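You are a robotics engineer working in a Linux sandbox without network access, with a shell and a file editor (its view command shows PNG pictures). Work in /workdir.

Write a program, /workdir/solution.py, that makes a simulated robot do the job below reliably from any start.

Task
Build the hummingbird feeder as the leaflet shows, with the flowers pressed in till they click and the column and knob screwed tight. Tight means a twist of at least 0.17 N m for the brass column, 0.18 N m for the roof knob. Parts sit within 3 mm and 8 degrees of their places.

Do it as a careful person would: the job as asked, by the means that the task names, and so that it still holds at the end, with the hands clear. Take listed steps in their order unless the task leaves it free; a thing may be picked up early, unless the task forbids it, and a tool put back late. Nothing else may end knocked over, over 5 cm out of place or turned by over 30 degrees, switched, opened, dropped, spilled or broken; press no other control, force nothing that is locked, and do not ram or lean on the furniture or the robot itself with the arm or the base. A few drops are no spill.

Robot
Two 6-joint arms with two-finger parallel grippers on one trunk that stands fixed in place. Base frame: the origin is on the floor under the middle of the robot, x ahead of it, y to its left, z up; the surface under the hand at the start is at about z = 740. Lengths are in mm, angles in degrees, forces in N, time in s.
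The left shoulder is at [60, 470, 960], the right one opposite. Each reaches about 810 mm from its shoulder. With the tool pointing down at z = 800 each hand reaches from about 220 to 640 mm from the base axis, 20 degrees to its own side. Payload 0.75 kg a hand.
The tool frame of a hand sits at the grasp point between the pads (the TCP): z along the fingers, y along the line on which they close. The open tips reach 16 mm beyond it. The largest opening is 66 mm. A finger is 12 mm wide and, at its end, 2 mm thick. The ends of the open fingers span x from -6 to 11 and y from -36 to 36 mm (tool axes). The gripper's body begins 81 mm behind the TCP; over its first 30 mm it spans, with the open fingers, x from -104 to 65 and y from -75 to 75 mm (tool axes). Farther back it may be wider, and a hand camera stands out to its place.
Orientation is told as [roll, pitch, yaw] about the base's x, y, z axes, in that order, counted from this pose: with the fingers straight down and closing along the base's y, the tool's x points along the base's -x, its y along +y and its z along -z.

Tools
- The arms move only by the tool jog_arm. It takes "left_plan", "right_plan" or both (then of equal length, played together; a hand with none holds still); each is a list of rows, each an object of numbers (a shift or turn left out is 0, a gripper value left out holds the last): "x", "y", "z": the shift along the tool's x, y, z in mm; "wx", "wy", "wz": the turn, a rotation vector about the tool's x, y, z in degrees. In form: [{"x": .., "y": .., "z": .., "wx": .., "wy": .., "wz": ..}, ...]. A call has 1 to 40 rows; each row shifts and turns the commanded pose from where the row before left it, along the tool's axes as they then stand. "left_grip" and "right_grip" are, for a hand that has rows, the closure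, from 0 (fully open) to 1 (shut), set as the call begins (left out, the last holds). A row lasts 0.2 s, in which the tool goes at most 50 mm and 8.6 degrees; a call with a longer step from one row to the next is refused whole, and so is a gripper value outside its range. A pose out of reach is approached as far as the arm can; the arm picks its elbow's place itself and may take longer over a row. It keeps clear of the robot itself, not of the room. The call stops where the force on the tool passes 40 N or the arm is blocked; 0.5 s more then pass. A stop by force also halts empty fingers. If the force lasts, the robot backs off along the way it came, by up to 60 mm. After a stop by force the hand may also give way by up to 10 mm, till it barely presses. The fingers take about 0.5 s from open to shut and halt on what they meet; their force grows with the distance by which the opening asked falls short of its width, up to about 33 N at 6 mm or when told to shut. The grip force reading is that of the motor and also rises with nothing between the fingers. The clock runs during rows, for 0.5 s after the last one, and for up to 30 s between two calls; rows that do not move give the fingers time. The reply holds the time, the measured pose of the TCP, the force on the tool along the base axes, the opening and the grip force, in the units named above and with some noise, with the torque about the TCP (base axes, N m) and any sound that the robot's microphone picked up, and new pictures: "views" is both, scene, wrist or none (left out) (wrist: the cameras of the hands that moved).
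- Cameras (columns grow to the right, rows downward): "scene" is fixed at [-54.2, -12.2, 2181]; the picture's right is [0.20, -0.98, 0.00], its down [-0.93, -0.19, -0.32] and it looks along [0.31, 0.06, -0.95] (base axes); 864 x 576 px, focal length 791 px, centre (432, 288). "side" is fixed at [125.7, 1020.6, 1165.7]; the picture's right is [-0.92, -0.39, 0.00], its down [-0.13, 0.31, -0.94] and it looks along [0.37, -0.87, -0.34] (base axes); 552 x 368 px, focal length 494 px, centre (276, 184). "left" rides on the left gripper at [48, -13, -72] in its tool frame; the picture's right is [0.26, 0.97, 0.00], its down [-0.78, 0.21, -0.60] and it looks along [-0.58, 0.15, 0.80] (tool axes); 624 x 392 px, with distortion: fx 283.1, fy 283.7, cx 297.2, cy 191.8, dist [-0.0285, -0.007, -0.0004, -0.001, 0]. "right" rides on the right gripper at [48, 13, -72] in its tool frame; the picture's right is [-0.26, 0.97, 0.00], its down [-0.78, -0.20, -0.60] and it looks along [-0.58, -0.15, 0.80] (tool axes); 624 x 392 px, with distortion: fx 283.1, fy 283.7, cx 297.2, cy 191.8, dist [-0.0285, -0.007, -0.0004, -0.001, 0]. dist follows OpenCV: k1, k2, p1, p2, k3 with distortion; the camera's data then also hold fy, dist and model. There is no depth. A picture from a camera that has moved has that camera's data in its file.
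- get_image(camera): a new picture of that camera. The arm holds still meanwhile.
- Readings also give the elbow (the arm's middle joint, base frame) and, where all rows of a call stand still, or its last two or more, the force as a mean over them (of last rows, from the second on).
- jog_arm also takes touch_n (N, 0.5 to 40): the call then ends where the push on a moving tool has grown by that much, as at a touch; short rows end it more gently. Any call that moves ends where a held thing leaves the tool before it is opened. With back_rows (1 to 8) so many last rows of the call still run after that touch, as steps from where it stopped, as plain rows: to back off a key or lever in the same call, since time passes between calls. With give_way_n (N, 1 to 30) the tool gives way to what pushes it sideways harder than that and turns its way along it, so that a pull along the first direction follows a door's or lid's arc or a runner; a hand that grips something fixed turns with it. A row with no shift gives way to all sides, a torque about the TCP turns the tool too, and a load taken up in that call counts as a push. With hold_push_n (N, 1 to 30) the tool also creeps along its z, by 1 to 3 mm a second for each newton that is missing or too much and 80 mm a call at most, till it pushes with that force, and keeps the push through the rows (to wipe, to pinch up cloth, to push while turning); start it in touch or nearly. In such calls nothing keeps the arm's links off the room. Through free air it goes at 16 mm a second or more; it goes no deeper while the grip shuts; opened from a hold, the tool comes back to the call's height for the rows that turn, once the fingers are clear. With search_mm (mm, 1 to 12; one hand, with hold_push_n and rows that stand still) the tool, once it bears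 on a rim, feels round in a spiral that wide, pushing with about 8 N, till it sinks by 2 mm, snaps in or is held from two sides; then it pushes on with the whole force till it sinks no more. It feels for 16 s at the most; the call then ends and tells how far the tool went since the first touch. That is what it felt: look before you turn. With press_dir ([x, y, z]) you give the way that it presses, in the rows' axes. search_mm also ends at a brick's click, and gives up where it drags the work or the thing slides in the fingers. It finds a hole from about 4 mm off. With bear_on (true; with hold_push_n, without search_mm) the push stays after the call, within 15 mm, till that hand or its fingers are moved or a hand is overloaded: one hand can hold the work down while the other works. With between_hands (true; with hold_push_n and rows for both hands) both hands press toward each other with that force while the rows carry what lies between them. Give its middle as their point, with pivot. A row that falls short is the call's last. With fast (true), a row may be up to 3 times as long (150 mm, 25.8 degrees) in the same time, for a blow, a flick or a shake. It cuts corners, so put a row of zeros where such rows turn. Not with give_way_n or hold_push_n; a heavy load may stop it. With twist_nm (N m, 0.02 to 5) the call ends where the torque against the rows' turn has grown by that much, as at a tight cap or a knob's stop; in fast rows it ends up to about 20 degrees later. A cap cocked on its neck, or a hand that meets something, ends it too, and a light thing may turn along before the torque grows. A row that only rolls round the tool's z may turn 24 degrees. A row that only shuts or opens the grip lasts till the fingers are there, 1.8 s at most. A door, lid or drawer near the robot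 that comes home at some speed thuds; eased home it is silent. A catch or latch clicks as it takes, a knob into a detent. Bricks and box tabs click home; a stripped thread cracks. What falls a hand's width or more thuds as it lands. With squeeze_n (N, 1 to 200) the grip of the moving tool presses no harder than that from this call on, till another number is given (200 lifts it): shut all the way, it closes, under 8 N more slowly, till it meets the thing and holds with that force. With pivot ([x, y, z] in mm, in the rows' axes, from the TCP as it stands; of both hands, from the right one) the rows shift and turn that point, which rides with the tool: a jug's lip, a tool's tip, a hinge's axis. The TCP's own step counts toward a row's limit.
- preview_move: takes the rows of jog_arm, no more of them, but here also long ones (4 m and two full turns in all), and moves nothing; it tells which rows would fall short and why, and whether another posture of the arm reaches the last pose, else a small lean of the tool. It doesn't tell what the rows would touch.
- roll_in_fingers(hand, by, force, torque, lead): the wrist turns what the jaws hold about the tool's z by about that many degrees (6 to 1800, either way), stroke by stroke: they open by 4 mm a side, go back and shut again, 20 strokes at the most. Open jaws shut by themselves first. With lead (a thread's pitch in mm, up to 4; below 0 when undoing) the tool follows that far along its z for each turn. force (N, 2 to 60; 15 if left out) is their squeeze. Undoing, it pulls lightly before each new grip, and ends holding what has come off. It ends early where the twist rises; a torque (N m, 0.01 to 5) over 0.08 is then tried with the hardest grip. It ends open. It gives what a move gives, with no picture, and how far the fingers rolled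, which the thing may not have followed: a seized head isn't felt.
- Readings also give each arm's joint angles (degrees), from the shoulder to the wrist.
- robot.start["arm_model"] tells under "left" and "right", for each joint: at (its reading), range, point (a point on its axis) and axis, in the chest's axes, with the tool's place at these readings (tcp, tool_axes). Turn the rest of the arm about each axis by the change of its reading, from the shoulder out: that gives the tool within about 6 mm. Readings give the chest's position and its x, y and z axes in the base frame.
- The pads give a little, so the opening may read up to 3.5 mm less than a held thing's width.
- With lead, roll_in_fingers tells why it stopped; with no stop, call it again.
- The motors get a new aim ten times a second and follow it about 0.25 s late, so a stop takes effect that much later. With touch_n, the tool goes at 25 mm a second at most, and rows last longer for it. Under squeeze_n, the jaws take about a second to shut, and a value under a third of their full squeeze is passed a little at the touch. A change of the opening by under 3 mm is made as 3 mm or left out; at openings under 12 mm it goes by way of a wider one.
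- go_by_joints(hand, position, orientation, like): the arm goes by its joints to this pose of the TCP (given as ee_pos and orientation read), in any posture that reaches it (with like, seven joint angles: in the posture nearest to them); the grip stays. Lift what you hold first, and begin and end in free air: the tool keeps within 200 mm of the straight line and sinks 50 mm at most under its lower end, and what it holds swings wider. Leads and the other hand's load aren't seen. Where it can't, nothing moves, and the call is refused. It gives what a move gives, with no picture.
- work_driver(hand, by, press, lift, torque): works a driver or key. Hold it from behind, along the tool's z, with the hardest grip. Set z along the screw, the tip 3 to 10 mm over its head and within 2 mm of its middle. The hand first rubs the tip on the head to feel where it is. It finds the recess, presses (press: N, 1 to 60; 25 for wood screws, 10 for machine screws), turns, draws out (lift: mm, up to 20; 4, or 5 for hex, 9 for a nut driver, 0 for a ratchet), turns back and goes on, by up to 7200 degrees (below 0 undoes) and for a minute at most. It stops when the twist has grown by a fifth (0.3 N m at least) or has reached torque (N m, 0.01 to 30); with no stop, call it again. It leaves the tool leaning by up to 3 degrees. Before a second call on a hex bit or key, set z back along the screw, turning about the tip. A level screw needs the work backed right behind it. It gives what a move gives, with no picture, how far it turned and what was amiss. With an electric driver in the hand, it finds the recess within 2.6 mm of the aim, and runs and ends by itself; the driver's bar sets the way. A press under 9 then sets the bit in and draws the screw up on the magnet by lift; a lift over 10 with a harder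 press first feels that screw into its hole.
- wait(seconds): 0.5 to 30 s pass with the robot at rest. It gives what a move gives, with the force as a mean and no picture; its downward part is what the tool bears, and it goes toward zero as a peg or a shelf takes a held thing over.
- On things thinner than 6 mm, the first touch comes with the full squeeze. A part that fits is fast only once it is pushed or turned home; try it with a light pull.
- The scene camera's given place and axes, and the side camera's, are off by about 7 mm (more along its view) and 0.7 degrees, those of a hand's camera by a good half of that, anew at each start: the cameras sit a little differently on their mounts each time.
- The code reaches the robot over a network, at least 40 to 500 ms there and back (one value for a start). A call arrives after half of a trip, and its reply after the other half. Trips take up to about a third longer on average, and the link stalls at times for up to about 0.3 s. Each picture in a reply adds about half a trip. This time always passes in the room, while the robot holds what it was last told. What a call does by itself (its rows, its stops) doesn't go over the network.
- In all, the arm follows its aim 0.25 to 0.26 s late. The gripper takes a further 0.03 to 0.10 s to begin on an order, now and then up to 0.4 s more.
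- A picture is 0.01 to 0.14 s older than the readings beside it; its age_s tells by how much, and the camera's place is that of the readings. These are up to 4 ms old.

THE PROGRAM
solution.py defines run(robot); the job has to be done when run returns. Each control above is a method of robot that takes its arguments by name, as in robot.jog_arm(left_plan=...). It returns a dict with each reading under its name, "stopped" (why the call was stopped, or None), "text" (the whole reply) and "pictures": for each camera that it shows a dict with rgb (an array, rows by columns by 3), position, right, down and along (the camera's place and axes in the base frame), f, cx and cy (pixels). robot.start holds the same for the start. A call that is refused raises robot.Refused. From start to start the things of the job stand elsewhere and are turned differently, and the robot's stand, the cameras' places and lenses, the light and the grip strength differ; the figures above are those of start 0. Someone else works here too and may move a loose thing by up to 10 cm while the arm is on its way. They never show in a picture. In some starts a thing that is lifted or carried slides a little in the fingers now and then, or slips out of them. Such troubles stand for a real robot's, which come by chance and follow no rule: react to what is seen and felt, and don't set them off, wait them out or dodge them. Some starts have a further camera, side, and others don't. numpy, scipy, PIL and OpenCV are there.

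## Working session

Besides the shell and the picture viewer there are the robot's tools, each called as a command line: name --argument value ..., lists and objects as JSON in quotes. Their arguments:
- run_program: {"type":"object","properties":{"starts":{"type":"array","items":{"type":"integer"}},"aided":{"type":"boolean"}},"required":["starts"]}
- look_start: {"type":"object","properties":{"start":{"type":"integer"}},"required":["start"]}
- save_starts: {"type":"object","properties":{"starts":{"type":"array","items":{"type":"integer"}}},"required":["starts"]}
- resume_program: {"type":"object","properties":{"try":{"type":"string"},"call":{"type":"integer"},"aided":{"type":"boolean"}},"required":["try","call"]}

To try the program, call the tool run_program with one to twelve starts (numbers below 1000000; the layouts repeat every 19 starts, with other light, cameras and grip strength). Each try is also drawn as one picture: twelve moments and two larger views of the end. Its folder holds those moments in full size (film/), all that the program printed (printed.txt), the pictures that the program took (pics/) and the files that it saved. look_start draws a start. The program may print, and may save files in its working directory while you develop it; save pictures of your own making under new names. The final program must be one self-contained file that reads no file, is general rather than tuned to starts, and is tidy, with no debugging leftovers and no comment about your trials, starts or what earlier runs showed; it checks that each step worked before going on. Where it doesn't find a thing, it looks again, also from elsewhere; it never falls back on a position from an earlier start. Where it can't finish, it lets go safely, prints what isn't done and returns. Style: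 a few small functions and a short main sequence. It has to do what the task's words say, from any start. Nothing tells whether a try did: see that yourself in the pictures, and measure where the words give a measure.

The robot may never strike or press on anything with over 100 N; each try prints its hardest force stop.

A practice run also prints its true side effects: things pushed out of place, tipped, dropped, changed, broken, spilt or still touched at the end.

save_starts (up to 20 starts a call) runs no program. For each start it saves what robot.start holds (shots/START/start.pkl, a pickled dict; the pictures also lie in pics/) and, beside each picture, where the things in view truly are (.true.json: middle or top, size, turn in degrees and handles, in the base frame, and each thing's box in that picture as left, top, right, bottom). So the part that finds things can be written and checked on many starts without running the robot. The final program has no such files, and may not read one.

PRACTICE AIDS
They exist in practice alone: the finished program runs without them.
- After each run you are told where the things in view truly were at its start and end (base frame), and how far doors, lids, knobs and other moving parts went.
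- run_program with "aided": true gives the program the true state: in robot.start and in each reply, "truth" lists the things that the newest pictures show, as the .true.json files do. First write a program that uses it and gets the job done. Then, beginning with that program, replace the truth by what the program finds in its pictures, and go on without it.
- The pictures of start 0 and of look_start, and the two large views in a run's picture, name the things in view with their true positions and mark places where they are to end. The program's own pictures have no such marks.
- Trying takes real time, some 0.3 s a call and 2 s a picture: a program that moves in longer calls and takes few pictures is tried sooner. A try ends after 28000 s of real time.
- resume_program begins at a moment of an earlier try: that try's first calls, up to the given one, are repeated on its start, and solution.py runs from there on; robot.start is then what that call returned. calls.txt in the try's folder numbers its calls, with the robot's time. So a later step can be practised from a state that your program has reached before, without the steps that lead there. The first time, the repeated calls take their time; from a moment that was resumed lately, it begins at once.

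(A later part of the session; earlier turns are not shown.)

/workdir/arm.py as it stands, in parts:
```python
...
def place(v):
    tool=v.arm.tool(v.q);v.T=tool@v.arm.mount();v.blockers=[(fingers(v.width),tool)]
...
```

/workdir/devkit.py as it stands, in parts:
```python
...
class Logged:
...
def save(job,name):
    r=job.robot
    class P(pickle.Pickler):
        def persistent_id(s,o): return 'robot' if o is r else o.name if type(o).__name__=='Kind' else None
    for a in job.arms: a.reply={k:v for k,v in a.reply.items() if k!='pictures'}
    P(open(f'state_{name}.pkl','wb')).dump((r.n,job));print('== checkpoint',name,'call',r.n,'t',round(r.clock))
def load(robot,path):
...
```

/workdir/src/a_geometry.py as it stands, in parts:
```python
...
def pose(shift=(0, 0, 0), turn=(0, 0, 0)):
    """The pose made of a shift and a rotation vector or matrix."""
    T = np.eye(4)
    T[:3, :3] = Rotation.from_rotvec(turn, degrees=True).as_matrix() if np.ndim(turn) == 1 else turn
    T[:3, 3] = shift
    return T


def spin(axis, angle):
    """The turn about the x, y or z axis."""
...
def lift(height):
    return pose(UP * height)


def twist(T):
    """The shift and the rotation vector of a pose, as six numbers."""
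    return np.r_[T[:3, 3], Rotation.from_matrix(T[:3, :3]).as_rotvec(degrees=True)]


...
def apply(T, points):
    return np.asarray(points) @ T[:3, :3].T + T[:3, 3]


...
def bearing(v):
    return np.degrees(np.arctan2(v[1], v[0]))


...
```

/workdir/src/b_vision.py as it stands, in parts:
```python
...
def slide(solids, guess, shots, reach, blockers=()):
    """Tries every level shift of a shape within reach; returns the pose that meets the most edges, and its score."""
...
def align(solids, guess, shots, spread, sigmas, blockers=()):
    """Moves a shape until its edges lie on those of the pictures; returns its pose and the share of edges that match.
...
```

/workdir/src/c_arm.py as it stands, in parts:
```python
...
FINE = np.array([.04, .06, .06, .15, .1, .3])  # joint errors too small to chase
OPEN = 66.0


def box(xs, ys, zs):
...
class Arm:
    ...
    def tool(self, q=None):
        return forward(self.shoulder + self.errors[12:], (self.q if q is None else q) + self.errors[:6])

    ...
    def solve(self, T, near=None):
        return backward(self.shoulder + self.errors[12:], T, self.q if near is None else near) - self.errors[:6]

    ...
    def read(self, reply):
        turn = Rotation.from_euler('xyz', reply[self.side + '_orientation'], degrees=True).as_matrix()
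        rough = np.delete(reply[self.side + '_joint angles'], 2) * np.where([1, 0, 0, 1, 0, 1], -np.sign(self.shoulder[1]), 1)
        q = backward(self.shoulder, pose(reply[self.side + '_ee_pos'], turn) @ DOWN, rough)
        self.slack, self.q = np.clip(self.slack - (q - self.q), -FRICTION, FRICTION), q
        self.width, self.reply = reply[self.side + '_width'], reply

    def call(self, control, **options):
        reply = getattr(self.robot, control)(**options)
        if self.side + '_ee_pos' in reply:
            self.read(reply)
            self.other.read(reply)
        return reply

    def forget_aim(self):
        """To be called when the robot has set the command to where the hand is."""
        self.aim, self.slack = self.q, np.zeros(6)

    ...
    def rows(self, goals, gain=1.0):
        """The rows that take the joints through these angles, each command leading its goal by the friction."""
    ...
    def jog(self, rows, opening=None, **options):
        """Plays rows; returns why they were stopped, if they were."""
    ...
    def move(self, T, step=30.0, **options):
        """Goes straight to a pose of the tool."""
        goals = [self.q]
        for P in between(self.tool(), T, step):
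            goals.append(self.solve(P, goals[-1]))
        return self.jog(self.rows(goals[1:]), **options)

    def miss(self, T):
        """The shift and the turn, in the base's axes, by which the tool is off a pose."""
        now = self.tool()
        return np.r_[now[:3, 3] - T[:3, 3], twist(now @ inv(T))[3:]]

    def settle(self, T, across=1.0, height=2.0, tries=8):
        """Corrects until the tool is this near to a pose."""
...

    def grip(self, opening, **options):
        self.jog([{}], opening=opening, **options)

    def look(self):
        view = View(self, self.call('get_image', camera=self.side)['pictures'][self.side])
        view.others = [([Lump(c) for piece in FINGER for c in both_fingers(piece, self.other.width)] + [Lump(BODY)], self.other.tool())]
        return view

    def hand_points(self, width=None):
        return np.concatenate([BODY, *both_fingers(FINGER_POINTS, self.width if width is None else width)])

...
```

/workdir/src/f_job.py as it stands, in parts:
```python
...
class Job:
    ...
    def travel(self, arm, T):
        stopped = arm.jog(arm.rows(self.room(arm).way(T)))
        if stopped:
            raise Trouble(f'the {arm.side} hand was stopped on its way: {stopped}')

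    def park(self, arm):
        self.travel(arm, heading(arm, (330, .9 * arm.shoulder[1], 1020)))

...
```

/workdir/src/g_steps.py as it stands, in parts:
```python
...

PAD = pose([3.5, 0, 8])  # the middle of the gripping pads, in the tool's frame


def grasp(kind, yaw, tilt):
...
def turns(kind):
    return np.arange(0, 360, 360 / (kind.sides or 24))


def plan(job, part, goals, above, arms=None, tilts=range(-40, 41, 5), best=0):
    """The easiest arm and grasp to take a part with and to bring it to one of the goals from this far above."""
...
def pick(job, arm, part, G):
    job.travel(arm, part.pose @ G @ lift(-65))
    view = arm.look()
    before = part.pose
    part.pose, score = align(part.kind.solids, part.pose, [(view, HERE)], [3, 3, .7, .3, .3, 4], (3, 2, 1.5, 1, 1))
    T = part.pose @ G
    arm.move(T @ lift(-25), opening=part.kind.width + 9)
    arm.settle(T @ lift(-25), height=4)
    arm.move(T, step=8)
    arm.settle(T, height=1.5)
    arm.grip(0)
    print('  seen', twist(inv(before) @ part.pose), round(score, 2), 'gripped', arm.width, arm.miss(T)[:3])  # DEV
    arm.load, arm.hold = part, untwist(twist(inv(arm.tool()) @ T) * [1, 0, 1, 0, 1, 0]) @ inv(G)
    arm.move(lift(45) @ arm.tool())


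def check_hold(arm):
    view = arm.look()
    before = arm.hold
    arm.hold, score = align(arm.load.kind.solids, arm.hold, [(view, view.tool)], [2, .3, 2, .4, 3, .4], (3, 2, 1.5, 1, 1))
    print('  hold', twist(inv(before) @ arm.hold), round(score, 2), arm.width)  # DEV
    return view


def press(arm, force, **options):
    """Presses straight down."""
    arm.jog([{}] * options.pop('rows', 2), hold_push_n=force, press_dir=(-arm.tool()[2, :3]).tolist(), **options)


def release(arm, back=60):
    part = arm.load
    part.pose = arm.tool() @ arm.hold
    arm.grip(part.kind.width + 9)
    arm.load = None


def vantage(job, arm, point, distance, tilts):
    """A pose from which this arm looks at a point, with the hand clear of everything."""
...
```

resume_program --try "014_start0" --call 116 --aided true

```text
start 0: the program ran to its end; ended at 499 s after 132 calls; force stops 0; side effects: none; picture: runs/015_start0/film.png
truly, at the start (base frame, mm): feeder foot middle [535.0, 43.0, 824.0], turned -90.0 degrees; ant moat middle [390.0, 308.0, 757.0], turned -125.0 degrees; bamboo spacer middle [503.0, 305.0, 757.0], turned 70.0 degrees; perch ring middle [500.0, 472.0, 750.0], turned 92.0 degrees; nectar basin middle [546.0, 194.0, 754.0], turned -86.0 degrees; feeder cover middle [549.0, -109.0, 750.0], turned -86.0 degrees; feeder roof middle [538.0, -267.0, 757.0], turned -90.0 degrees; feeder flower middle [363.0, -202.0, 753.0], turned 90.0 degrees; feeder flower middle [428.0, 136.0, 753.0], turned 38.0 degrees; feeder flower middle [327.0, -88.0, 753.0], turned -63.0 degrees; feeder flower middle [404.0, 34.0, 753.0], turned -102.0 degrees; brass column middle [346.0, -154.0, 751.0], turned -180.0 degrees; roof knob middle [436.0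, -325.0, 763.0], turned 165.0 degrees; shaft cap middle [435.0, -441.0, 758.0], turned -90.0 degrees; crab trap leaflet middle [731.0, -157.0, 873.0], turned 90.0 degrees
truly, at the end (base frame, mm): feeder foot middle [514.0, 21.0, 824.0], turned -134.0 degrees; ant moat middle [390.0, 309.0, 757.0], turned -128.0 degrees; bamboo spacer middle [513.0, 22.0, 775.0], turned 48.0 degrees; perch ring middle [514.0, 21.0, 802.0], turned -44.0 degrees; nectar basin middle [514.0, 21.0, 826.0], turned -134.0 degrees; feeder cover middle [514.0, 20.0, 850.0], turned -44.0 degrees; feeder roof middle [538.0, -267.0, 757.0], turned -90.0 degrees; feeder flower middle [363.0, -202.0, 753.0], turned 90.0 degrees; feeder flower middle [428.0, 136.0, 753.0], turned 38.0 degrees; feeder flower middle [327.0, -88.0, 753.0], turned -63.0 degrees; feeder flower middle [404.0, 34.0, 753.0], turned -102.0 degrees; brass column middle [346.0, -154.0, 751.0], turned -180.0 degrees; roof knob middle [436.0, -325.0, 763.0], turned 165.0 degrees; hummingbird feeder leaflet middle [729.0, 267.0, 873.0], turned -90.0 degrees; crab trap leaflet middle [731.0, -157.0, 873.0], turned 90.0 degrees
90.0, 309.0, 757.0], -128.0, 0)] [([514.0, 19.0, 824.0], -134.0, 0)]
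  plan spacer left 4 tilt 30 [-13.  34. 105. -42.  33.  95.] [-44.  44.  53.  -3.  56.  22.]
  seen [-0.24 -0.26  0.46  0.03 -0.05 -0.  ] 0.76 gripped 28.8 [ 0.32 -0.65  0.09]
  hold [ 0.62  0.14  0.79 -0.    0.11 -0.  ] 0.81 28.8
  on stud [ 0.04  0.09  6.7   0.09 -0.13  0.07]
  jog: left the left tool went since the first touch: [-0.7, 0.7, -55.3]
  searched [  0.63  -0.26 -54.72  -0.28  -0.28   0.65] 9.8
  lowered from 97.3 to [-0.09 -0.39 49.89] low 56 [-0.6, -6.7, 4.5]
  true [([514.0, 21.0, 775.0], 47.0, 0)] [([514.0, 19.0, 824.0], -134.0, 0)]
== checkpoint space call 160 t 341
  plan perch ring left 36 tilt 30 [ -15.   42.   92.   41.   61. -124.] [-47.  44.  56.   8.  52.   1.]
  seen [ 0.3  -0.58  0.23 -0.05 -0.6   0.67] 0.71 gripped 25.1 [0.61 0.83 0.89]
  hold [-0.03  0.47  0.47  0.03 -0.2   0.11] 0.53 25.1
  on stud [-0.17  0.44  7.09  0.11 -0.17 -0.32]
  jog: left the left tool went since the first touch: [0.5, -0.8, -46.4]
  searched [  1.28  -0.65 -46.17  -0.74  -0.56   0.13] 9.5
  lowered from 105.8 to [-0.39  1.4  69.31] low 80 [0.9, -6.6, 3.7]
  true [([514.0, 20.0, 802.0], -50.0, 0)] [([514.0, 20.0, 824.0], -134.0, 0)]
== checkpoint perch call 191 t 396
  plan basin left 31 tilt 30 [-39.  45.  85.  46.  34. -68.] [-47.  44.  55.   8.  53.   1.]
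  seen [-0.59 -0.17  0.63 -0.02  0.27  0.69] 0.84 gripped 25.1 [-0.54 -0.65 -0.27]
  hold [-1.11  0.24  0.62  0.11  0.43 -0.07] 0.65 25.1
  on stud [ 0.03 -0.11  4.37  0.07 -0.25 -0.16]
  searched [ -0.12   0.74 -71.26  -0.46  -0.54   0.34] 12.9
  lowered from 80.8 to [-0.28 -0.31 80.75] low 100 [-2.9, -4.2, 3.4]
  true [([513.0, 20.0, 826.0], -140.0, 0)] [([513.0, 20.0, 824.0], -134.0, 0)]
== checkpoint basin call 213 t 438
  plan cover right 36 tilt 35 [ 44.  50.  77. -43.  30.  75.] [48. 45. 56. -2. 43.  6.]
  seen [-0.79  0.39 -0.18 -0.02  0.11 -0.08] 0.85 gripped 25.2 [2.43 0.03 4.56]
  hold [-0.2  -0.52 -0.16 -0.54  0.65 -0.02] 0.46 25.2
  on stud [-0.11 -0.58  3.28 -0.11  0.09 -0.03]
  jog: right the right tool went since the first touch: [0.9, 0.3, -17.4] / stopped in row 2 (right hand): it sank and bears again, or is held from two sides; the commanded pose is now the measured one
  searched [  2.16   2.85 -51.23   0.69  -0.41  -0.73] 9.0
  lowered from 100.8 to [ -3.81  -0.65 100.75] low 128 [-3.0, -3.2, 4.4]
  true [([514.0, 20.0, 850.0], -44.0, 0)] [([514.0, 21.0, 824.0], -134.0, 0)]
== checkpoint cover call 248 t 497
```

```bash
cd /workdir; wc -l runs/014_start0/calls.txt runs/015_start0/calls.txt; sed -n '78,84p;112,118p' runs/014_start0/calls.txt | cut -c1-160; head -5 runs/015_start0/printed.txt | cut -c1-300; head -4 runs/015_start0/calls.log | cut -c1-250;  sed -n '114,119p' runs/015_start0/calls.txt | cut -c1-160
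```

```text
 116 runs/014_start0/calls.txt
 248 runs/015_start0/calls.txt
 364 total
78 199.5 s jog_arm
79 199.8 s get_image
80 203.8 s jog_arm
81 204.1 s get_image
82 209.5 s go_by_joints
83 212.7 s jog_arm
84 217.2 s jog_arm
112 254.1 s jog_arm
113 255.2 s jog_arm
114 255.6 s get_image
115 268.8 s jog_arm
116 269.2 s get_image
  lowered from 85.0 to [ -0.43  -6.26 148.5 ] low 54 [-5.7, 4.9, 30.9]
  true [([390.0, 309.0, 757.0], -128.0, 0)] [([514.0, 19.0, 824.0], -134.0, 0)]
  plan spacer left 4 tilt 30 [-13.  34. 105. -42.  33.  95.] [-44.  44.  53.  -3.  56.  22.]
  seen [-0.24 -0.26  0.46  0.03 -0.05 -0.  ] 0.76 gripped 28.8 [ 0.32 -0.65  0.09]
  hold [ 0.62  0.14  0.79 -0.    0.11 -0.  ] 0.81 28.8
117 276.1 jog_arm {'left_plan': 6} | [505.9, 19.9, 917.7] [9.4, -28.4, -55.9] [-5.7, 4.9, 30.9] [-0.03, 0.12, 0.07] 0.0 25.9 | None 
118 277.4 jog_arm {'left_plan': 1, 'left_grip': 0.4696969696969697} | [517.5, 30.6, 918.1] [9.8, -28.7, -55.0] [-1.4, 7.8, 30.1] [-0.3, 0.42, -0.24] 34.3 0.0 | None 
119 278.6 jog_arm {'left_plan': 2} | [494.4, 41.3, 915.5] [9.0, -23.5, -55.3] [6.0, -6.1, -1.0] [-0.11, -0.11, 0.02] 35.0 0.0 | None 
120 280.0 jog_arm {'left_plan': 3, 'left_grip': 0.0} | [490.9, 44.6, 980.6] [9.0, -23.0, -55.1] [0.4, -0.3, -2.5] [-0.04, -0.09, -0.03] 65.9 0.2 | None 
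114 255.9 s get_image
115 273.4 s jog_arm
116 273.8 s get_image
117 276.1 s jog_arm
118 277.4 s jog_arm
119 278.6 s jog_arm
```

View /workdir/runs/015_start0/film.png

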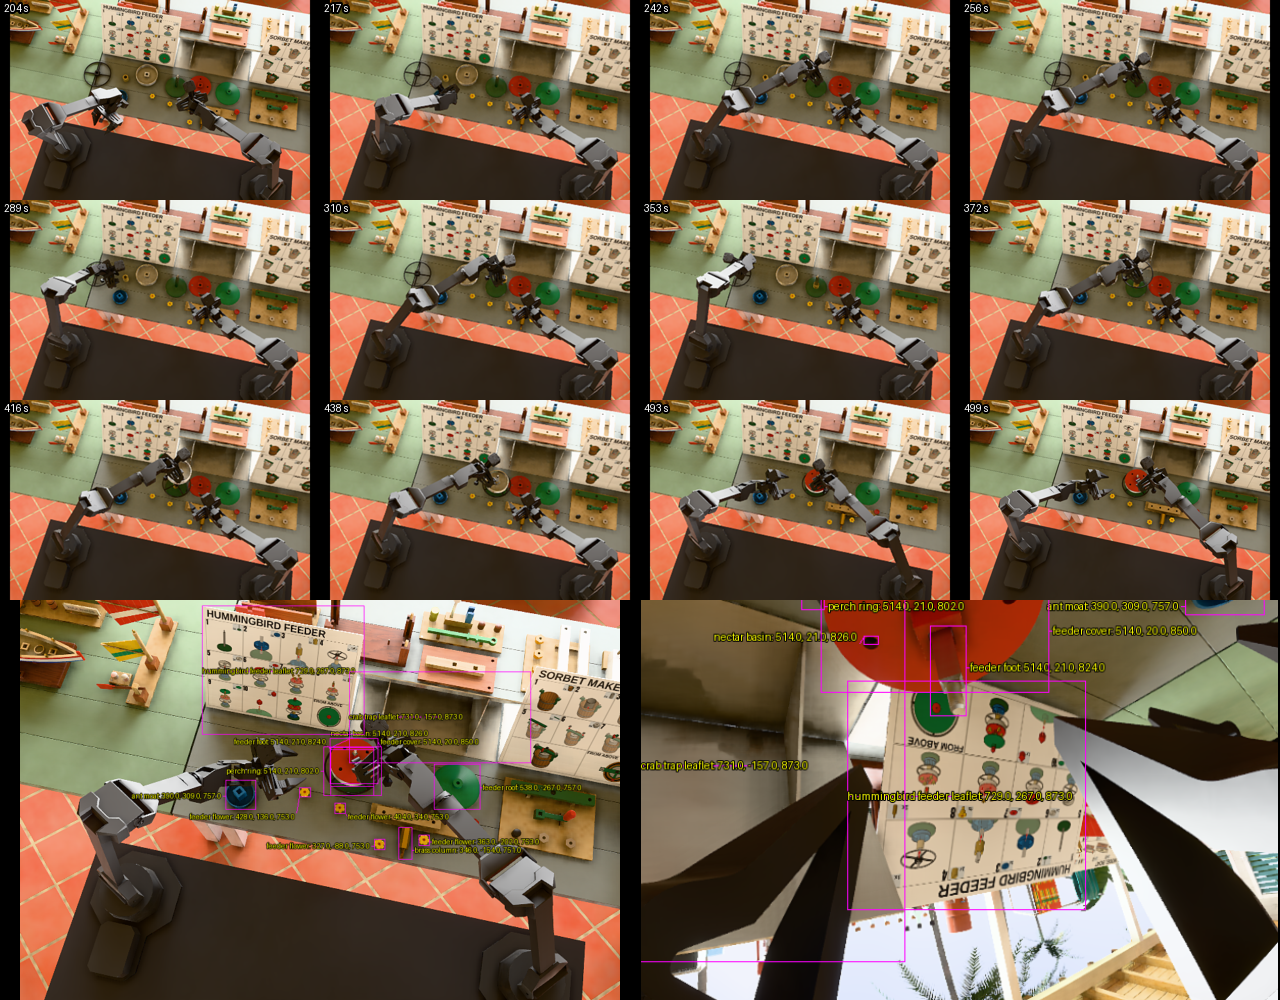

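```bash
cd /workdir
cat > exp.py <<'E'
from devkit import *
from g_steps import *
def tr(R,name): return [(t['centre'],t['yaw'],t['tilt']) for t in R.truth if name in t['name']]
def finish(job,arm,level):
    foot=job.part(FOOT);part=arm.load
    now=inv(foot.pose)@arm.tool()@arm.hold
    P=apply(inv(arm.hold),arm.hand_points(part.kind.width+9));free=np.r_[P[(norm(P[:,:2],axis=1)<20)&(P[:,2]>60),2],999].min()
    low=max(level,STUD+6-free)
    if now[2,3]>low+3: arm.move(lift(low-now[2,3])@arm.tool(),step=6)
    release(arm);arm.move(arm.tool()@lift(-50));arm.move(lift(40)@arm.tool()@lift(-30),opening=66)
    part.pose=foot.pose@lift(level)@spin('z',90*round(bearing(now[:,0])/90))
def take(job,arm,part,G):
    for k in range(3):
        P=part.pose;pick(job,arm,part,G)
        if arm.width>10: return
        print('LOST');arm.load=None;arm.grip(66)
def stack(job):
    L,Rt=job.arms;foot=job.part(FOOT)
    for kind,level in((MOAT,18),(SPACER,52),(PERCH,86),(BASIN,106),(COVER,134)):
        part=job.part(kind)
        arm,G,goal=plan(job,part,[foot.pose@lift(POST)@spin('z',a) for a in turns(kind)],35,best=30 if level<60 else 0)
        job.park(arm.other)
        take(job,arm,part,G)
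        job.travel(arm,lift(40)@goal@G);check_hold(arm)
        T=goal@inv(arm.hold)
        arm.settle(lift(26)@T,height=3)
        arm.move(lift(6)@T,step=4);arm.settle(lift(6)@T,across=.8,height=3)
        for k in range(3):
            press(arm,5,search_mm=3)
            if arm.miss(T)[2]<-8: break
        print('  searched',k,arm.miss(T))
        finish(job,arm,level)
def relocate(job,arm,tilts=(35,)):
    foot=job.part(FOOT);job.park(arm.other)
    job.travel(arm,vantage(job,arm,apply(foot.pose,[0,0,140]),90,tilts));v=arm.look();job.shots.append(v)
    cover=job.part(COVER);on=[p for p in job.parts if norm((p.pose-foot.pose)[:2,3])<60]
    T,s=slide(COVER.solids,cover.pose,[(v,HERE)],6);T,s=align(COVER.solids,T,[(v,HERE)],[3,3,.5,.2,.2,4],(3,2,1.5,1,1))
    print('  cover',twist(inv(cover.pose)@T),round(s,2));D=T@inv(cover.pose)
    for p in on: p.pose=D@p.pose
E
cat > solution.py <<'E'
import sys
sys.path.insert(0,'/workdir')
from exp import *
def run(robot):
    R=Logged(robot);job=load(R,'/workdir/runs/012_start0/state_foot.pkl')
    L,Rt=job.arms;foot=job.part(FOOT)
    for a in job.arms: a.read(robot.start)
    L.call('go_by_joints',hand='left',position=[330,400,1020],orientation=[0,0,0],like=[10,0,0,90,0,90,10]);L.forget_aim()
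    foot.pose,s=align(FOOT.solids,foot.pose,job.shots[:2]+job.shots[4:],[3,3,3,.1,.1,4],(4,3,2,1.5,1,1));job.shots=[]
    stack(job);relocate(job,Rt);print(tr(R,'cover'),tr(R,'moat'));save(job,'stack')
    cover=job.part(COVER)
    part=[p for p in job.parts if p.kind is FLOWER and abs(p.pose[1,3]-34)<30][0]
    arm,G,goal=plan(job,part,[cover.pose@pose([*at,5])@spin('z',a) for at in PORTS for a in range(0,360,15)],20,[Rt])
    take(job,arm,part,G)
    job.travel(L,vantage(job,L,goal[:3,3],120,[60]))
    job.travel(arm,lift(25)@goal@G);job.shots.append(check_hold(arm));T=goal@inv(arm.hold)
    arm.settle(lift(8)@T,across=.7,height=3);print('over',arm.miss(T));job.shots.append(L.look());save(job,'flower')
    for f in(5,10,20,30):
        press(arm,f,**(dict(search_mm=3) if f==5 else dict(rows=8)));print(f,arm.miss(T),arm.reply['right_wrist_force']);job.shots.append(L.look());print(tr(R,'flower'),tr(R,'foot'))
    save(job,'pressed')
E
```

```text
(no output)
```

resume_program --try "012_start0" --call 81 --aided true

```text
start 0: the program crashed; ended at 671 s after 202 calls; force stops 1, the hardest at 40 N; side effects: none; picture: runs/016_start0/film.png
truly, at the start (base frame, mm): feeder foot middle [535.0, 43.0, 824.0], turned -90.0 degrees; ant moat middle [390.0, 308.0, 757.0], turned -125.0 degrees; bamboo spacer middle [503.0, 305.0, 757.0], turned 70.0 degrees; perch ring middle [500.0, 472.0, 750.0], turned 92.0 degrees; nectar basin middle [546.0, 194.0, 754.0], turned -86.0 degrees; feeder cover middle [549.0, -109.0, 750.0], turned -86.0 degrees; feeder roof middle [538.0, -267.0, 757.0], turned -90.0 degrees; feeder flower middle [363.0, -202.0, 753.0], turned 90.0 degrees; feeder flower middle [428.0, 136.0, 753.0], turned 38.0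 degrees; feeder flower middle [327.0, -88.0, 753.0], turned -63.0 degrees; feeder flower middle [404.0, 34.0, 753.0], turned -102.0 degrees; brass column middle [346.0, -154.0, 751.0], turned -180.0 degrees; roof knob middle [436.0, -325.0, 763.0], turned 165.0 degrees; shaft cap middle [435.0, -441.0, 758.0], turned -90.0 degrees; crab trap leaflet middle [731.0, -157.0, 873.0], turned 90.0 degrees
truly, at the end (base frame, mm): feeder foot middle [526.0, 50.0, 824.0], turned -143.0 degrees; ant moat middle [526.0, 50.0, 775.0], turned 127.0 degrees; bamboo spacer middle [525.0, 48.0, 809.0], turned -147.0 degrees; perch ring middle [504.0, -1.0, 780.0], turned -41.0 degrees; nectar basin middle [367.0, 36.0, 754.0], turned -115.0 degrees; feeder cover middle [486.0, 141.0, 768.0], turned -3.0 degrees; feeder roof middle [538.0, -267.0, 757.0], turned -90.0 degrees; feeder flower middle [363.0, -202.0, 753.0], turned 90.0 degrees; feeder flower middle [435.0, 235.0, 749.0], turned -52.0 degrees; feeder flower middle [327.0, -88.0, 753.0], turned -63.0 degrees; feeder flower middle [337.0, 104.0, 749.0], turned 66.0 degrees; brass column middle [346.0, -154.0, 751.0], turned -180.0 degrees; roof knob middle [436.0, -325.0, 763.0], turned 165.0 degrees; hummingbird feeder leaflet middle [729.0, 267.0, 873.0], turned -90.0 degrees; crab trap leaflet middle [731.0, -157.0, 873.0], turned 90.0 degrees
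ince the first touch: [8.7, 9.3, 3.3]
  jog: left the left tool went since the first touch: [-4.4, -6.9, -1.8]
  jog: left the left tool went since the first touch: [0.0, -7.1, -4.1]
  searched 2 [ 3.1  -7.85  3.34  3.84  2.83 -4.53]
  jog: left stops so far: 1, the hardest at 40 N / stopped in row 9 (left hand): the force on the tool passed its limit at 40 N (the readings are from after the stop); the commanded pose is now the measured one
  plan cover right 36 tilt 35 [ 44.  50.  77. -43.  30.  75.] [48. 45. 56. -2. 43.  6.]
  seen [-0.74  0.42 -0.11 -0.01  0.09 -0.04] 0.83 gripped 25.1 [ 1.31  1.56 -0.27]
  hold [ 0.13 -0.34  0.25 -0.25 -1.62 -0.47] 0.39 25.1
  jog: right the right tool went since the first touch: [0.1, 2.2, -2.7] / stops so far: 1, the hardest at 40 N
  jog: right the right tool went since the first touch: [-1.0, -1.2, 1.3] / stops so far: 1, the hardest at 40 N
  jog: right the right tool went since the first touch: [2.3, -0.1, -0.5] / stops so far: 1, the hardest at 40 N
  searched 2 [ 0.11 -0.71 -1.69 -1.51  0.61  0.64]
  jog: right right hand out of reach, approached as far as the arm can: row 1 (row 1: the arm can't take that pose from this posture; short by 0.0 mm and 4.0 degrees) / stops so far: 1, the hardest at 40 N
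  cover [-1.08 -7.75  0.27 -0.07 -0.09 -0.89] 0.28
[([486.0, 141.0, 768.0], -3.0, 17)] [([526.0, 50.0, 775.0], 127.0, 0)]
== checkpoint stack call 231 t 599
  plan flower right 20 tilt 20 [ 61.  55.  60. -19.  49.  55.] [47. 45. 51. -1. 62.  5.]
  seen [-0.14  0.4   0.09 -0.   -0.02 -1.52] 0.14 gripped 0.0 [ 0.77 -0.49  2.11]
LOST
  seen [-0.01  0.93  0.09  0.01  0.01 -1.23] 0.13 gripped 0.0 [1.11 0.72 1.55]
LOST
  seen [-0.2  -0.2  -0.2  -0.04 -0.   -0.54] 0.15 gripped 0.0 [ 0.02 -0.53 -1.4 ]
LOST
Traceback (most recent call last):
  File "solution.py", line 16, in run
    job.travel(arm,lift(25)@goal@G);job.shots.append(check_hold(arm));T=goal@inv(arm.hold)
                                                     ~~~~~~~~~~^^^^^
  File "/workdir/src/g_steps.py", line 47, in check_hold
    arm.hold, score = align(arm.load.kind.solids, arm.hold, [(view, view.tool)], [2, .3, 2, .4, 3, .4], (3, 2, 1.5, 1, 1))
                            ^^^^^^^^^^^^^
AttributeError: 'NoneType' object has no attribute 'kind'
```

```bash
cd /workdir; head -32 runs/016_start0/printed.txt | cut -c1-200
```

```text
  plan ant moat left 7 tilt 30 [ -44.   30.  115.   49.   50. -127.] [-47.  43.  54.   8.  54.   1.]
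  seen [-0.54 -0.65 -0.09 -0.37 -0.01 -0.93] 0.65 gripped 25.1 [ 0.9  -0.45  0.25]
  hold [ 0.88  0.25 -0.28 -0.59 -1.42  0.19] 0.47 25.1
  jog: left the left tool went since the first touch: [-2.4, -1.1, -8.9]
  jog: left the left tool went since the first touch: [-0.1, 0.1, -45.9]
  searched 1 [  0.93   0.46 -77.61  -2.17  -1.72  -0.04]
  plan spacer left 4 tilt 30 [-13.  34. 105. -42.  33.  95.] [-44.  44.  53.  -3.  56.  22.]
  seen [-0.4  -0.16  0.52  0.04 -0.09 -0.  ] 0.79 gripped 28.8 [-0.16 -0.89  0.33]
  hold [ 1.27  0.22  0.81  0.14 -0.38 -0.  ] 0.83 28.8
  jog: left the left tool went since the first touch: [3.6, 1.5, 0.2]
  jog: left the left tool went since the first touch: [7.2, 5.1, 2.2]
  jog: left the left tool went since the first touch: [12.1, 7.4, 4.1]
  searched 2 [27.8  12.86  8.68 -3.17 -2.13  0.5 ]
  plan perch ring left 36 tilt 30 [ -15.   42.   92.   41.   61. -124.] [-47.  44.  56.   8.  52.   1.]
  seen [ 0.78 -0.65 -0.13  0.04 -0.75  0.47] 0.73 gripped 25.1 [ 0.63 -0.06  0.44]
  hold [-0.06  0.35 -0.6  -0.15 -0.07  0.01] 0.41 25.1
  jog: left the left tool went since the first touch: [-2.0, -2.1, -17.9] / stopped in row 2 (left hand): it sank and bears again, or is held from two sides; the commanded pose is now the measured one
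  searched 0 [ -1.4   -2.37 -25.6    0.06  -0.18   0.03]
  plan basin left 31 tilt 30 [-39.  45.  85.  46.  34. -68.] [-47.  44.  55.   8.  53.   1.]
  seen [-0.76 -0.2   0.76  0.02  0.31 -0.12] 0.82 gripped 25.1 [ 1.53 -0.66  3.3 ]
  hold [-0.63  0.31  0.04  0.17  0.15  0.1 ] 0.7 25.1
  jog: left the left tool went since the first touch: [8.7, 9.3, 3.3]
  jog: left the left tool went since the first touch: [-4.4, -6.9, -1.8]
  jog: left the left tool went since the first touch: [0.0, -7.1, -4.1]
  searched 2 [ 3.1  -7.85  3.34  3.84  2.83 -4.53]
  jog: left stops so far: 1, the hardest at 40 N / stopped in row 9 (left hand): the force on the tool passed its limit at 40 N (the readings are from after the stop); the commanded pose is now the me
  plan cover right 36 tilt 35 [ 44.  50.  77. -43.  30.  75.] [48. 45. 56. -2. 43.  6.]
  seen [-0.74  0.42 -0.11 -0.01  0.09 -0.04] 0.83 gripped 25.1 [ 1.31  1.56 -0.27]
  hold [ 0.13 -0.34  0.25 -0.25 -1.62 -0.47] 0.39 25.1
  jog: right the right tool went since the first touch: [0.1, 2.2, -2.7] / stops so far: 1, the hardest at 40 N
  jog: right the right tool went since the first touch: [-1.0, -1.2, 1.3] / stops so far: 1, the hardest at 40 N
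  jog: right the right tool went since the first touch: [2.3, -0.1, -0.5] / stops so far: 1, the hardest at 40 N
```

View /workdir/runs/016_start0/film.png

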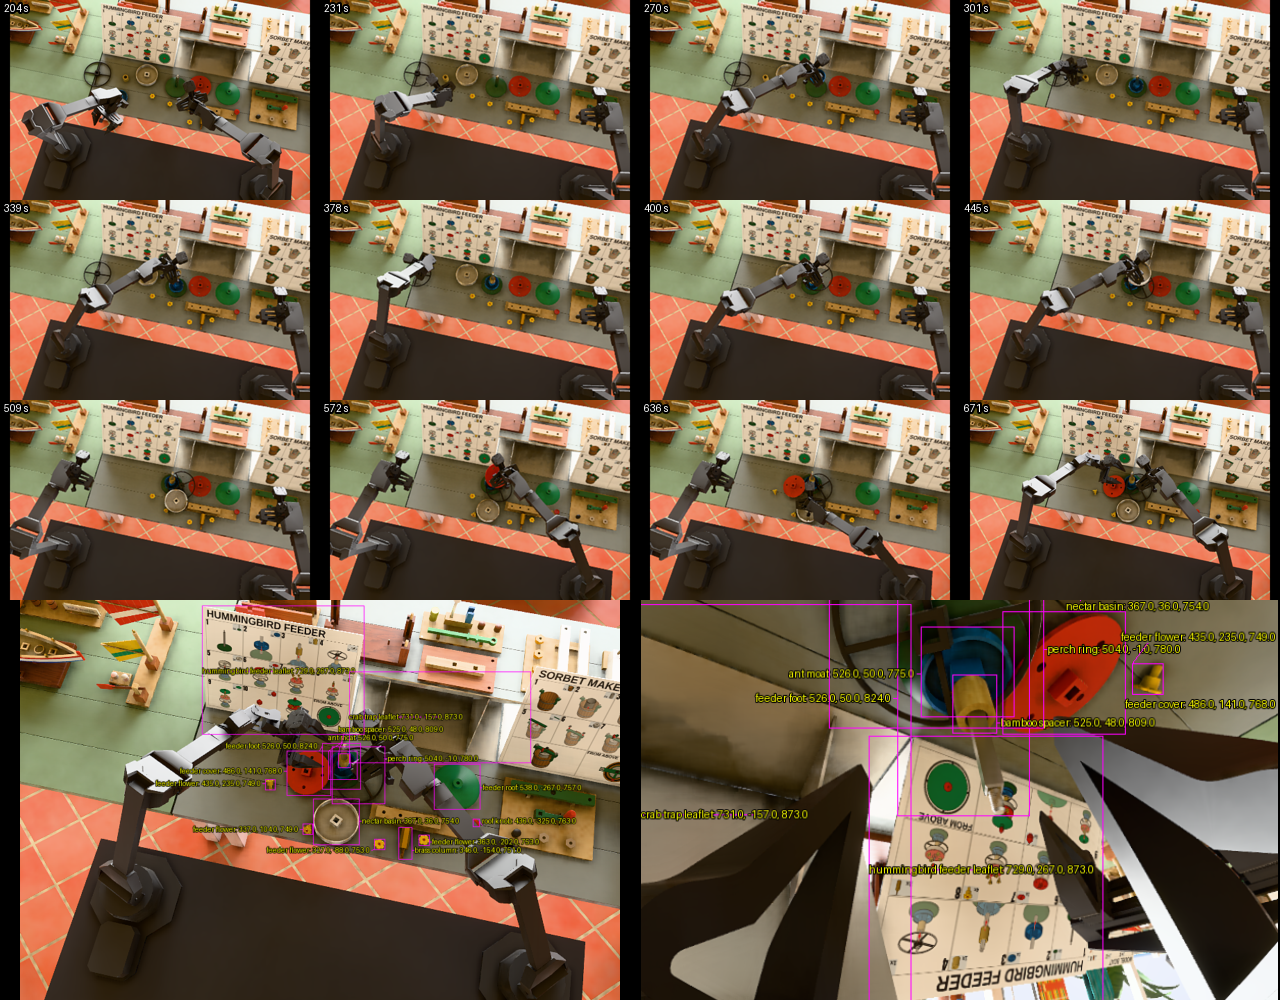

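```bash
cd /workdir
cat > solution.py <<'E'
import sys
sys.path.insert(0,'/workdir')
from exp import *
def run(robot):
    R=Logged(robot);job=load(R,'/workdir/runs/012_start0/state_foot.pkl')
    L,Rt=job.arms;foot=job.part(FOOT)
    for a in job.arms: a.read(robot.start)
    L.call('go_by_joints',hand='left',position=[330,400,1020],orientation=[0,0,0],like=[10,0,0,90,0,90,10]);L.forget_aim()
    foot.pose,s=align(FOOT.solids,foot.pose,job.shots[:2]+job.shots[4:],[3,3,3,.1,.1,4],(4,3,2,1.5,1,1));job.shots=[]
    job.travel(Rt,vantage(job,Rt,apply(foot.pose,[0,0,130]),120,[50]))
    part=job.part(MOAT)
    arm,G,goal=plan(job,part,[foot.pose@lift(POST)@spin('z',a) for a in turns(MOAT)],35,[L])
    take(job,arm,part,G)
    job.travel(arm,lift(40)@goal@G);job.shots.append(check_hold(arm))
    T=goal@inv(arm.hold)
    arm.settle(lift(26)@T,height=3);arm.move(lift(5)@T,step=4)
    F=foot.pose;rec=[]
    def watch():
        v=Rt.look();P,s=align(FOOT.solids,foot.pose,[(v,HERE)],[3,3,.1,.1,.1,2],(3,2,1.5,1,1),[(MOAT.solids,arm.tool()@arm.hold)])
        H,s2=align(MOAT.solids,arm.hold,[(v,arm.tool())],[1,1,1,2,2,.1],(3,2,1.5,1,1));job.shots.append(v)
        print(' foot',twist(inv(goal)@lift(POST)@P)[:2],round(s,2),'part',twist(inv(arm.hold)@H),round(s2,2))
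    watch()
    for k,(i,j) in enumerate(itertools.product((0,-1,1,-2,2),(0,-1,1,-2,2))):
        P=goal@pose([.8*i,.8*j,0])@inv(arm.hold);n=R.n
        arm.settle(lift(4)@P,across=.5,height=2,tries=4);m0=twist(inv(goal)@arm.tool()@arm.hold)
        arm.move(lift(-5)@P,step=1.5);m1=twist(inv(goal)@arm.tool()@arm.hold);f=arm.reply['left_wrist_force']
        arm.move(lift(4+5+m1[2])@P,step=3)
        print(i,j,m0[:3].round(1),m1[:3].round(1),m1[5].round(1),f,R.n-n)
        if k%5==4: watch()
    save(job,'pecks')
E
```

```text
(no output)
```

resume_program --try "012_start0" --call 81 --aided true

```text
start 0: the program ran to its end; ended at 429 s after 156 calls; force stops 0; side effects: wfeeder moat is still touched; picture: runs/017_start0/film.png
truly, at the start (base frame, mm): feeder foot middle [535.0, 43.0, 824.0], turned -90.0 degrees; ant moat middle [390.0, 308.0, 757.0], turned -125.0 degrees; bamboo spacer middle [503.0, 305.0, 757.0], turned 70.0 degrees; perch ring middle [500.0, 472.0, 750.0], turned 92.0 degrees; nectar basin middle [546.0, 194.0, 754.0], turned -86.0 degrees; feeder cover middle [549.0, -109.0, 750.0], turned -86.0 degrees; feeder roof middle [538.0, -267.0, 757.0], turned -90.0 degrees; feeder flower middle [363.0, -202.0, 753.0], turned 90.0 degrees; feeder flower middle [428.0, 136.0, 753.0], turned 38.0 degrees; feeder flower middle [327.0, -88.0, 753.0], turned -63.0 degrees; feeder flower middle [404.0, 34.0, 753.0], turned -102.0 degrees; brass column middle [346.0, -154.0, 751.0], turned -180.0 degrees; roof knob middle [436.0, -325.0, 763.0], turned 165.0 degrees; shaft cap middle [435.0, -441.0, 758.0], turned -90.0 degrees; crab trap leaflet middle [731.0, -157.0, 873.0], turned 90.0 degrees
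truly, at the end (base frame, mm): feeder foot middle [513.0, 19.0, 824.0], turned -134.0 degrees; ant moat middle [515.0, 21.0, 916.0], turned 136.0 degrees; bamboo spacer middle [503.0, 305.0, 757.0], turned 70.0 degrees; perch ring middle [500.0, 472.0, 750.0], turned 92.0 degrees; nectar basin middle [546.0, 194.0, 754.0], turned -86.0 degrees; feeder cover middle [549.0, -109.0, 750.0], turned -86.0 degrees; feeder roof middle [538.0, -267.0, 757.0], turned -90.0 degrees; feeder flower middle [363.0, -202.0, 753.0], turned 90.0 degrees; feeder flower middle [428.0, 136.0, 753.0], turned 38.0 degrees; feeder flower middle [327.0, -88.0, 753.0], turned -63.0 degrees; feeder flower middle [404.0, 34.0, 753.0], turned -102.0 degrees; brass column middle [346.0, -154.0, 751.0], turned -180.0 degrees; roof knob middle [436.0, -325.0, 763.0], turned 165.0 degrees; crab trap leaflet middle [731.0, -157.0, 873.0], turned 90.0 degrees; hummingbird feeder leaflet middle [729.0, 267.0, 873.0], turned -90.0 degrees; shaft cap middle [435.0, -441.0, 758.0], turned -90.0 degrees
  plan ant moat left 37 tilt 30 [ -44.   30.  115.   49.   50. -127.] [-47.  43.  54.   8.  54.   1.]
  seen [-0.59 -0.71 -0.07 -0.39  0.08 -1.55] 0.62 gripped 25.1 [ 0.22 -0.01 -0.3 ]
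  hold [ 0.39  0.08  1.17 -0.44 -1.97  0.14] 0.5 25.1
 foot [0.03 1.33] 0.73 part [ 0.16  0.01 -1.26 -1.15 -1.04  0.01] 0.61
0 0 [-0.5  0.3  2.6] [ 0.1 -0.3 -2.6] -0.1 [0.8, -2.1, 0.3] 6
0 -1 [-0.9 -0.2  0.2] [-0.1 -0.1 -7.1] -0.1 [0.9, -0.7, 2.0] 6
0 1 [0.4 0.9 4.5] [1.8 0.7 0.6] 0.2 [0.7, -1.8, 2.3] 6
0 -2 [-0.6 -1.9  0.6] [-0.2 -1.3 -6.1] 0.0 [2.1, -4.2, 3.0] 6
0 2 [0.2 1.6 5.3] [2.3 1.9 1.5] 0.1 [2.5, -3.8, 9.9] 4
 foot [-0.07  1.29] 0.73 part [ 0.38 -0.22 -0.6  -1.42 -1.45  0.  ] 0.66
-1 0 [-0.9 -0.3  1.5] [-0.2 -0.3 -0.6] -0.1 [3.4, -4.2, 2.5] 6
-1 -1 [-0.9 -0.   2.5] [-0.1 -0.3 -0.2] 0.0 [-6.0, 6.7, -1.3] 6
-1 1 [-0.8  1.1  5.3] [0.4 1.8 1.4] -0.0 [1.1, -2.1, 1.6] 3
-1 -2 [ 0.7 -0.9  5.7] [-0.3 -0.4 -6.6] -0.0 [4.2, -4.7, 2.3] 6
-1 2 [-0.3  1.7  1.7] [0.7 2.  1.5] -0.0 [0.7, -0.7, 11.3] 6
 foot [-0.08  1.12] 0.7 part [ 0.37  0.32 -0.39 -1.89 -2.52  0.  ] 0.61
1 0 [ 1.4 -0.   2.9] [2.7 0.2 0.3] 0.0 [-2.0, 1.7, 7.7] 6
1 -1 [ 0.6 -0.5  1.4] [ 1.8 -0.1 -0.5] 0.1 [0.3, 0.0, 10.2] 6
1 1 [0.3 0.8 1.9] [ 1.1 -0.5 -3.9] 0.2 [-0.5, 0.4, 2.1] 6
1 -2 [ 0.8 -1.2  3.6] [ 2.9 -0.1  0.8] 0.0 [2.9, -3.4, 4.0] 5
1 2 [1.2 1.6 3.8] [2.5 1.7 1.1] 0.0 [4.9, -5.0, 5.9] 5
 foot [-0.1   1.12] 0.7 part [-0.47  0.15 -0.73 -0.52  0.59  0.01] 0.61
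-2 0 [-1.4 -0.3  4.6] [ 0.4 -0.5 -2.7] 0.0 [6.4, -7.1, 2.3] 4
-2 -1 [-2.  -1.1  5.2] [-0.1 -0.7  0.2] 0.0 [5.2, -5.6, 3.6] 5
-2 1 [-1.3  1.4  5.8] [-0.2  1.3  3. ] 0.0 [1.4, -2.5, 1.0] 6
-2 -2 [-1.7 -1.6  5.8] [-0.9 -1.6  0.6] -0.0 [1.2, -0.5, 0.9] 4
-2 2 [-1.2  1.5  5.7] [0.1 1.8 1.3] 0.2 [2.4, -1.2, 6.1] 4
 foot [-0.21  1.24] 0.69 part [-0.67 -0.4   1.02 -0.75  1.59  0.  ] 0.62
2 0 [2.  0.7 6.6] [2.5 0.5 0.3] -0.1 [0.2, -0.2, 9.4] 6
2 -1 [ 1.4 -0.8  3.4] [ 1.4 -0.5 -3.4] 0.1 [-5.7, 7.7, -1.2] 4
2 1 [ 1.2 -0.   0.7] [ 0.3 -0.4 -4.7] 0.1 [1.3, -2.8, 1.2] 6
2 -2 [ 1.1 -1.2  5.1] [ 3.6 -2.   0.8] 0.1 [0.9, -1.6, 10.2] 4
2 2 [2.  2.  5.3] [3.8 1.7 1.2] 0.1 [2.2, -2.3, 11.3] 5
 foot [-0.09  1.17] 0.73 part [-0.47  0.36 -0.35 -0.47 -0.21  0.01] 0.56
== checkpoint pecks call 237 t 428
```

```bash
cd /workdir; head -12 runs/017_start0/printed.txt | cut -c1-200
```

```text
  plan ant moat left 37 tilt 30 [ -44.   30.  115.   49.   50. -127.] [-47.  43.  54.   8.  54.   1.]
  seen [-0.59 -0.71 -0.07 -0.39  0.08 -1.55] 0.62 gripped 25.1 [ 0.22 -0.01 -0.3 ]
  hold [ 0.39  0.08  1.17 -0.44 -1.97  0.14] 0.5 25.1
 foot [0.03 1.33] 0.73 part [ 0.16  0.01 -1.26 -1.15 -1.04  0.01] 0.61
0 0 [-0.5  0.3  2.6] [ 0.1 -0.3 -2.6] -0.1 [0.8, -2.1, 0.3] 6
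0 -1 [-0.9 -0.2  0.2] [-0.1 -0.1 -7.1] -0.1 [0.9, -0.7, 2.0] 6
0 1 [0.4 0.9 4.5] [1.8 0.7 0.6] 0.2 [0.7, -1.8, 2.3] 6
0 -2 [-0.6 -1.9  0.6] [-0.2 -1.3 -6.1] 0.0 [2.1, -4.2, 3.0] 6
0 2 [0.2 1.6 5.3] [2.3 1.9 1.5] 0.1 [2.5, -3.8, 9.9] 4
 foot [-0.07  1.29] 0.73 part [ 0.38 -0.22 -0.6  -1.42 -1.45  0.  ] 0.66
-1 0 [-0.9 -0.3  1.5] [-0.2 -0.3 -0.6] -0.1 [3.4, -4.2, 2.5] 6
-1 -1 [-0.9 -0.   2.5] [-0.1 -0.3 -0.2] 0.0 [-6.0, 6.7, -1.3] 6
```

```bash
cd /workdir; python3 - <<'E'
s=open('src/c_arm.py').read()
a=s.index('    def miss(');b=s.index('    def grip(')
s=s[:a]+'''    def tip(self, T):
        """Where the load's origin, or else the middle of the pads, is with the tool at T."""
        return (T @ (self.hold if self.load else PAD))[:3, 3]

    def miss(self, T):
        """The shift of the tip and the turn, in the base's axes, by which the tool is off a pose."""
        now = self.tool()
        return np.r_[self.tip(now) - self.tip(T), twist(now @ inv(T))[3:]]

    def solve_gently(self, T, give):
        """Joint angles that bring the tip to its place, leaning the tool by up to `give` rather than moving the sticky shoulder."""
        q = self.solve(T)
        leaned = self.solve(pose(self.tip(T), spin('z', q[0])[:3, 1]) @ pose(-self.tip(T)) @ T)
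        angle = (self.q[1] - q[1]) / (leaned[1] - q[1])
        return q + (leaned - q) * angle * (abs(angle) < give)

    def nudge(self, T, step=2.0, give=3.0, **options):
        """A short and exact straight move."""
        goal = self.solve_gently(T, give)
        return self.jog(self.rows(np.linspace(self.q, goal, 2 + int(norm(self.miss(T)[:3]) / step))[1:]), **options)

    def settle(self, T, across=.6, height=1.5, give=1.0, tries=6):
        """Corrects until the tip is this near to its place."""
        for _ in range(tries):
            miss = self.miss(T)
            if norm(miss[:2]) < across and abs(miss[2]) < height and norm(miss[3:]) < give + .5:
                return True
            self.jog(self.rows([self.solve_gently(T, give)], gain=.85))
        return False

'''+s[b:]
s=s.replace("OPEN = 66.0\n","OPEN = 66.0\nPAD = pose([3.5, 0, 8])  # the middle of the gripping pads, in the tool's frame\n")
open('src/c_arm.py','w').write(s)
s=open('src/g_steps.py').read()
s=s.replace("PAD = pose([3.5, 0, 8])  # the middle of the gripping pads, in the tool's frame\n\n","")
s=s.replace("arm.settle(T @ lift(-25), height=4)","arm.settle(T @ lift(-25), 1.2, 4)").replace("arm.settle(T, height=1.5)","arm.settle(T)")
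open('src/g_steps.py','w').write(s)
s=open('solution.py').read()
s=s.replace("arm.settle(lift(26)@T,height=3);arm.move(lift(5)@T,step=4)","arm.settle(lift(24)@T,height=3);print(arm.miss(T));arm.move(lift(8)@T,step=4);print(arm.miss(T));arm.settle(lift(4)@T,give=.6);print(arm.miss(T))")
s=s.replace("arm.settle(lift(4)@P,across=.5,height=2,tries=4)","arm.settle(lift(3)@P,across=.35,height=1.5,give=2,tries=4)")
s=s.replace("arm.move(lift(-5)@P,step=1.5)","arm.nudge(lift(-5)@P)").replace("arm.move(lift(4+5+m1[2])@P,step=3)","arm.nudge(lift(3+5+m1[2])@P,step=4)")
s=s.replace("m1[5].round(1),f,R.n-n","m1[3:].round(1),f,R.n-n,arm.q[1].round(2)").replace("if k%5==4","if k%12==11").replace("(0,-1,1,-2,2),(0,-1,1,-2,2)","(0,-1,1,2),(0,-1,1,-2,-3)").replace(".8*i,.8*j",".7*i,.6*j")
open('solution.py','w').write(s)
E
```

```text
(no output)
```

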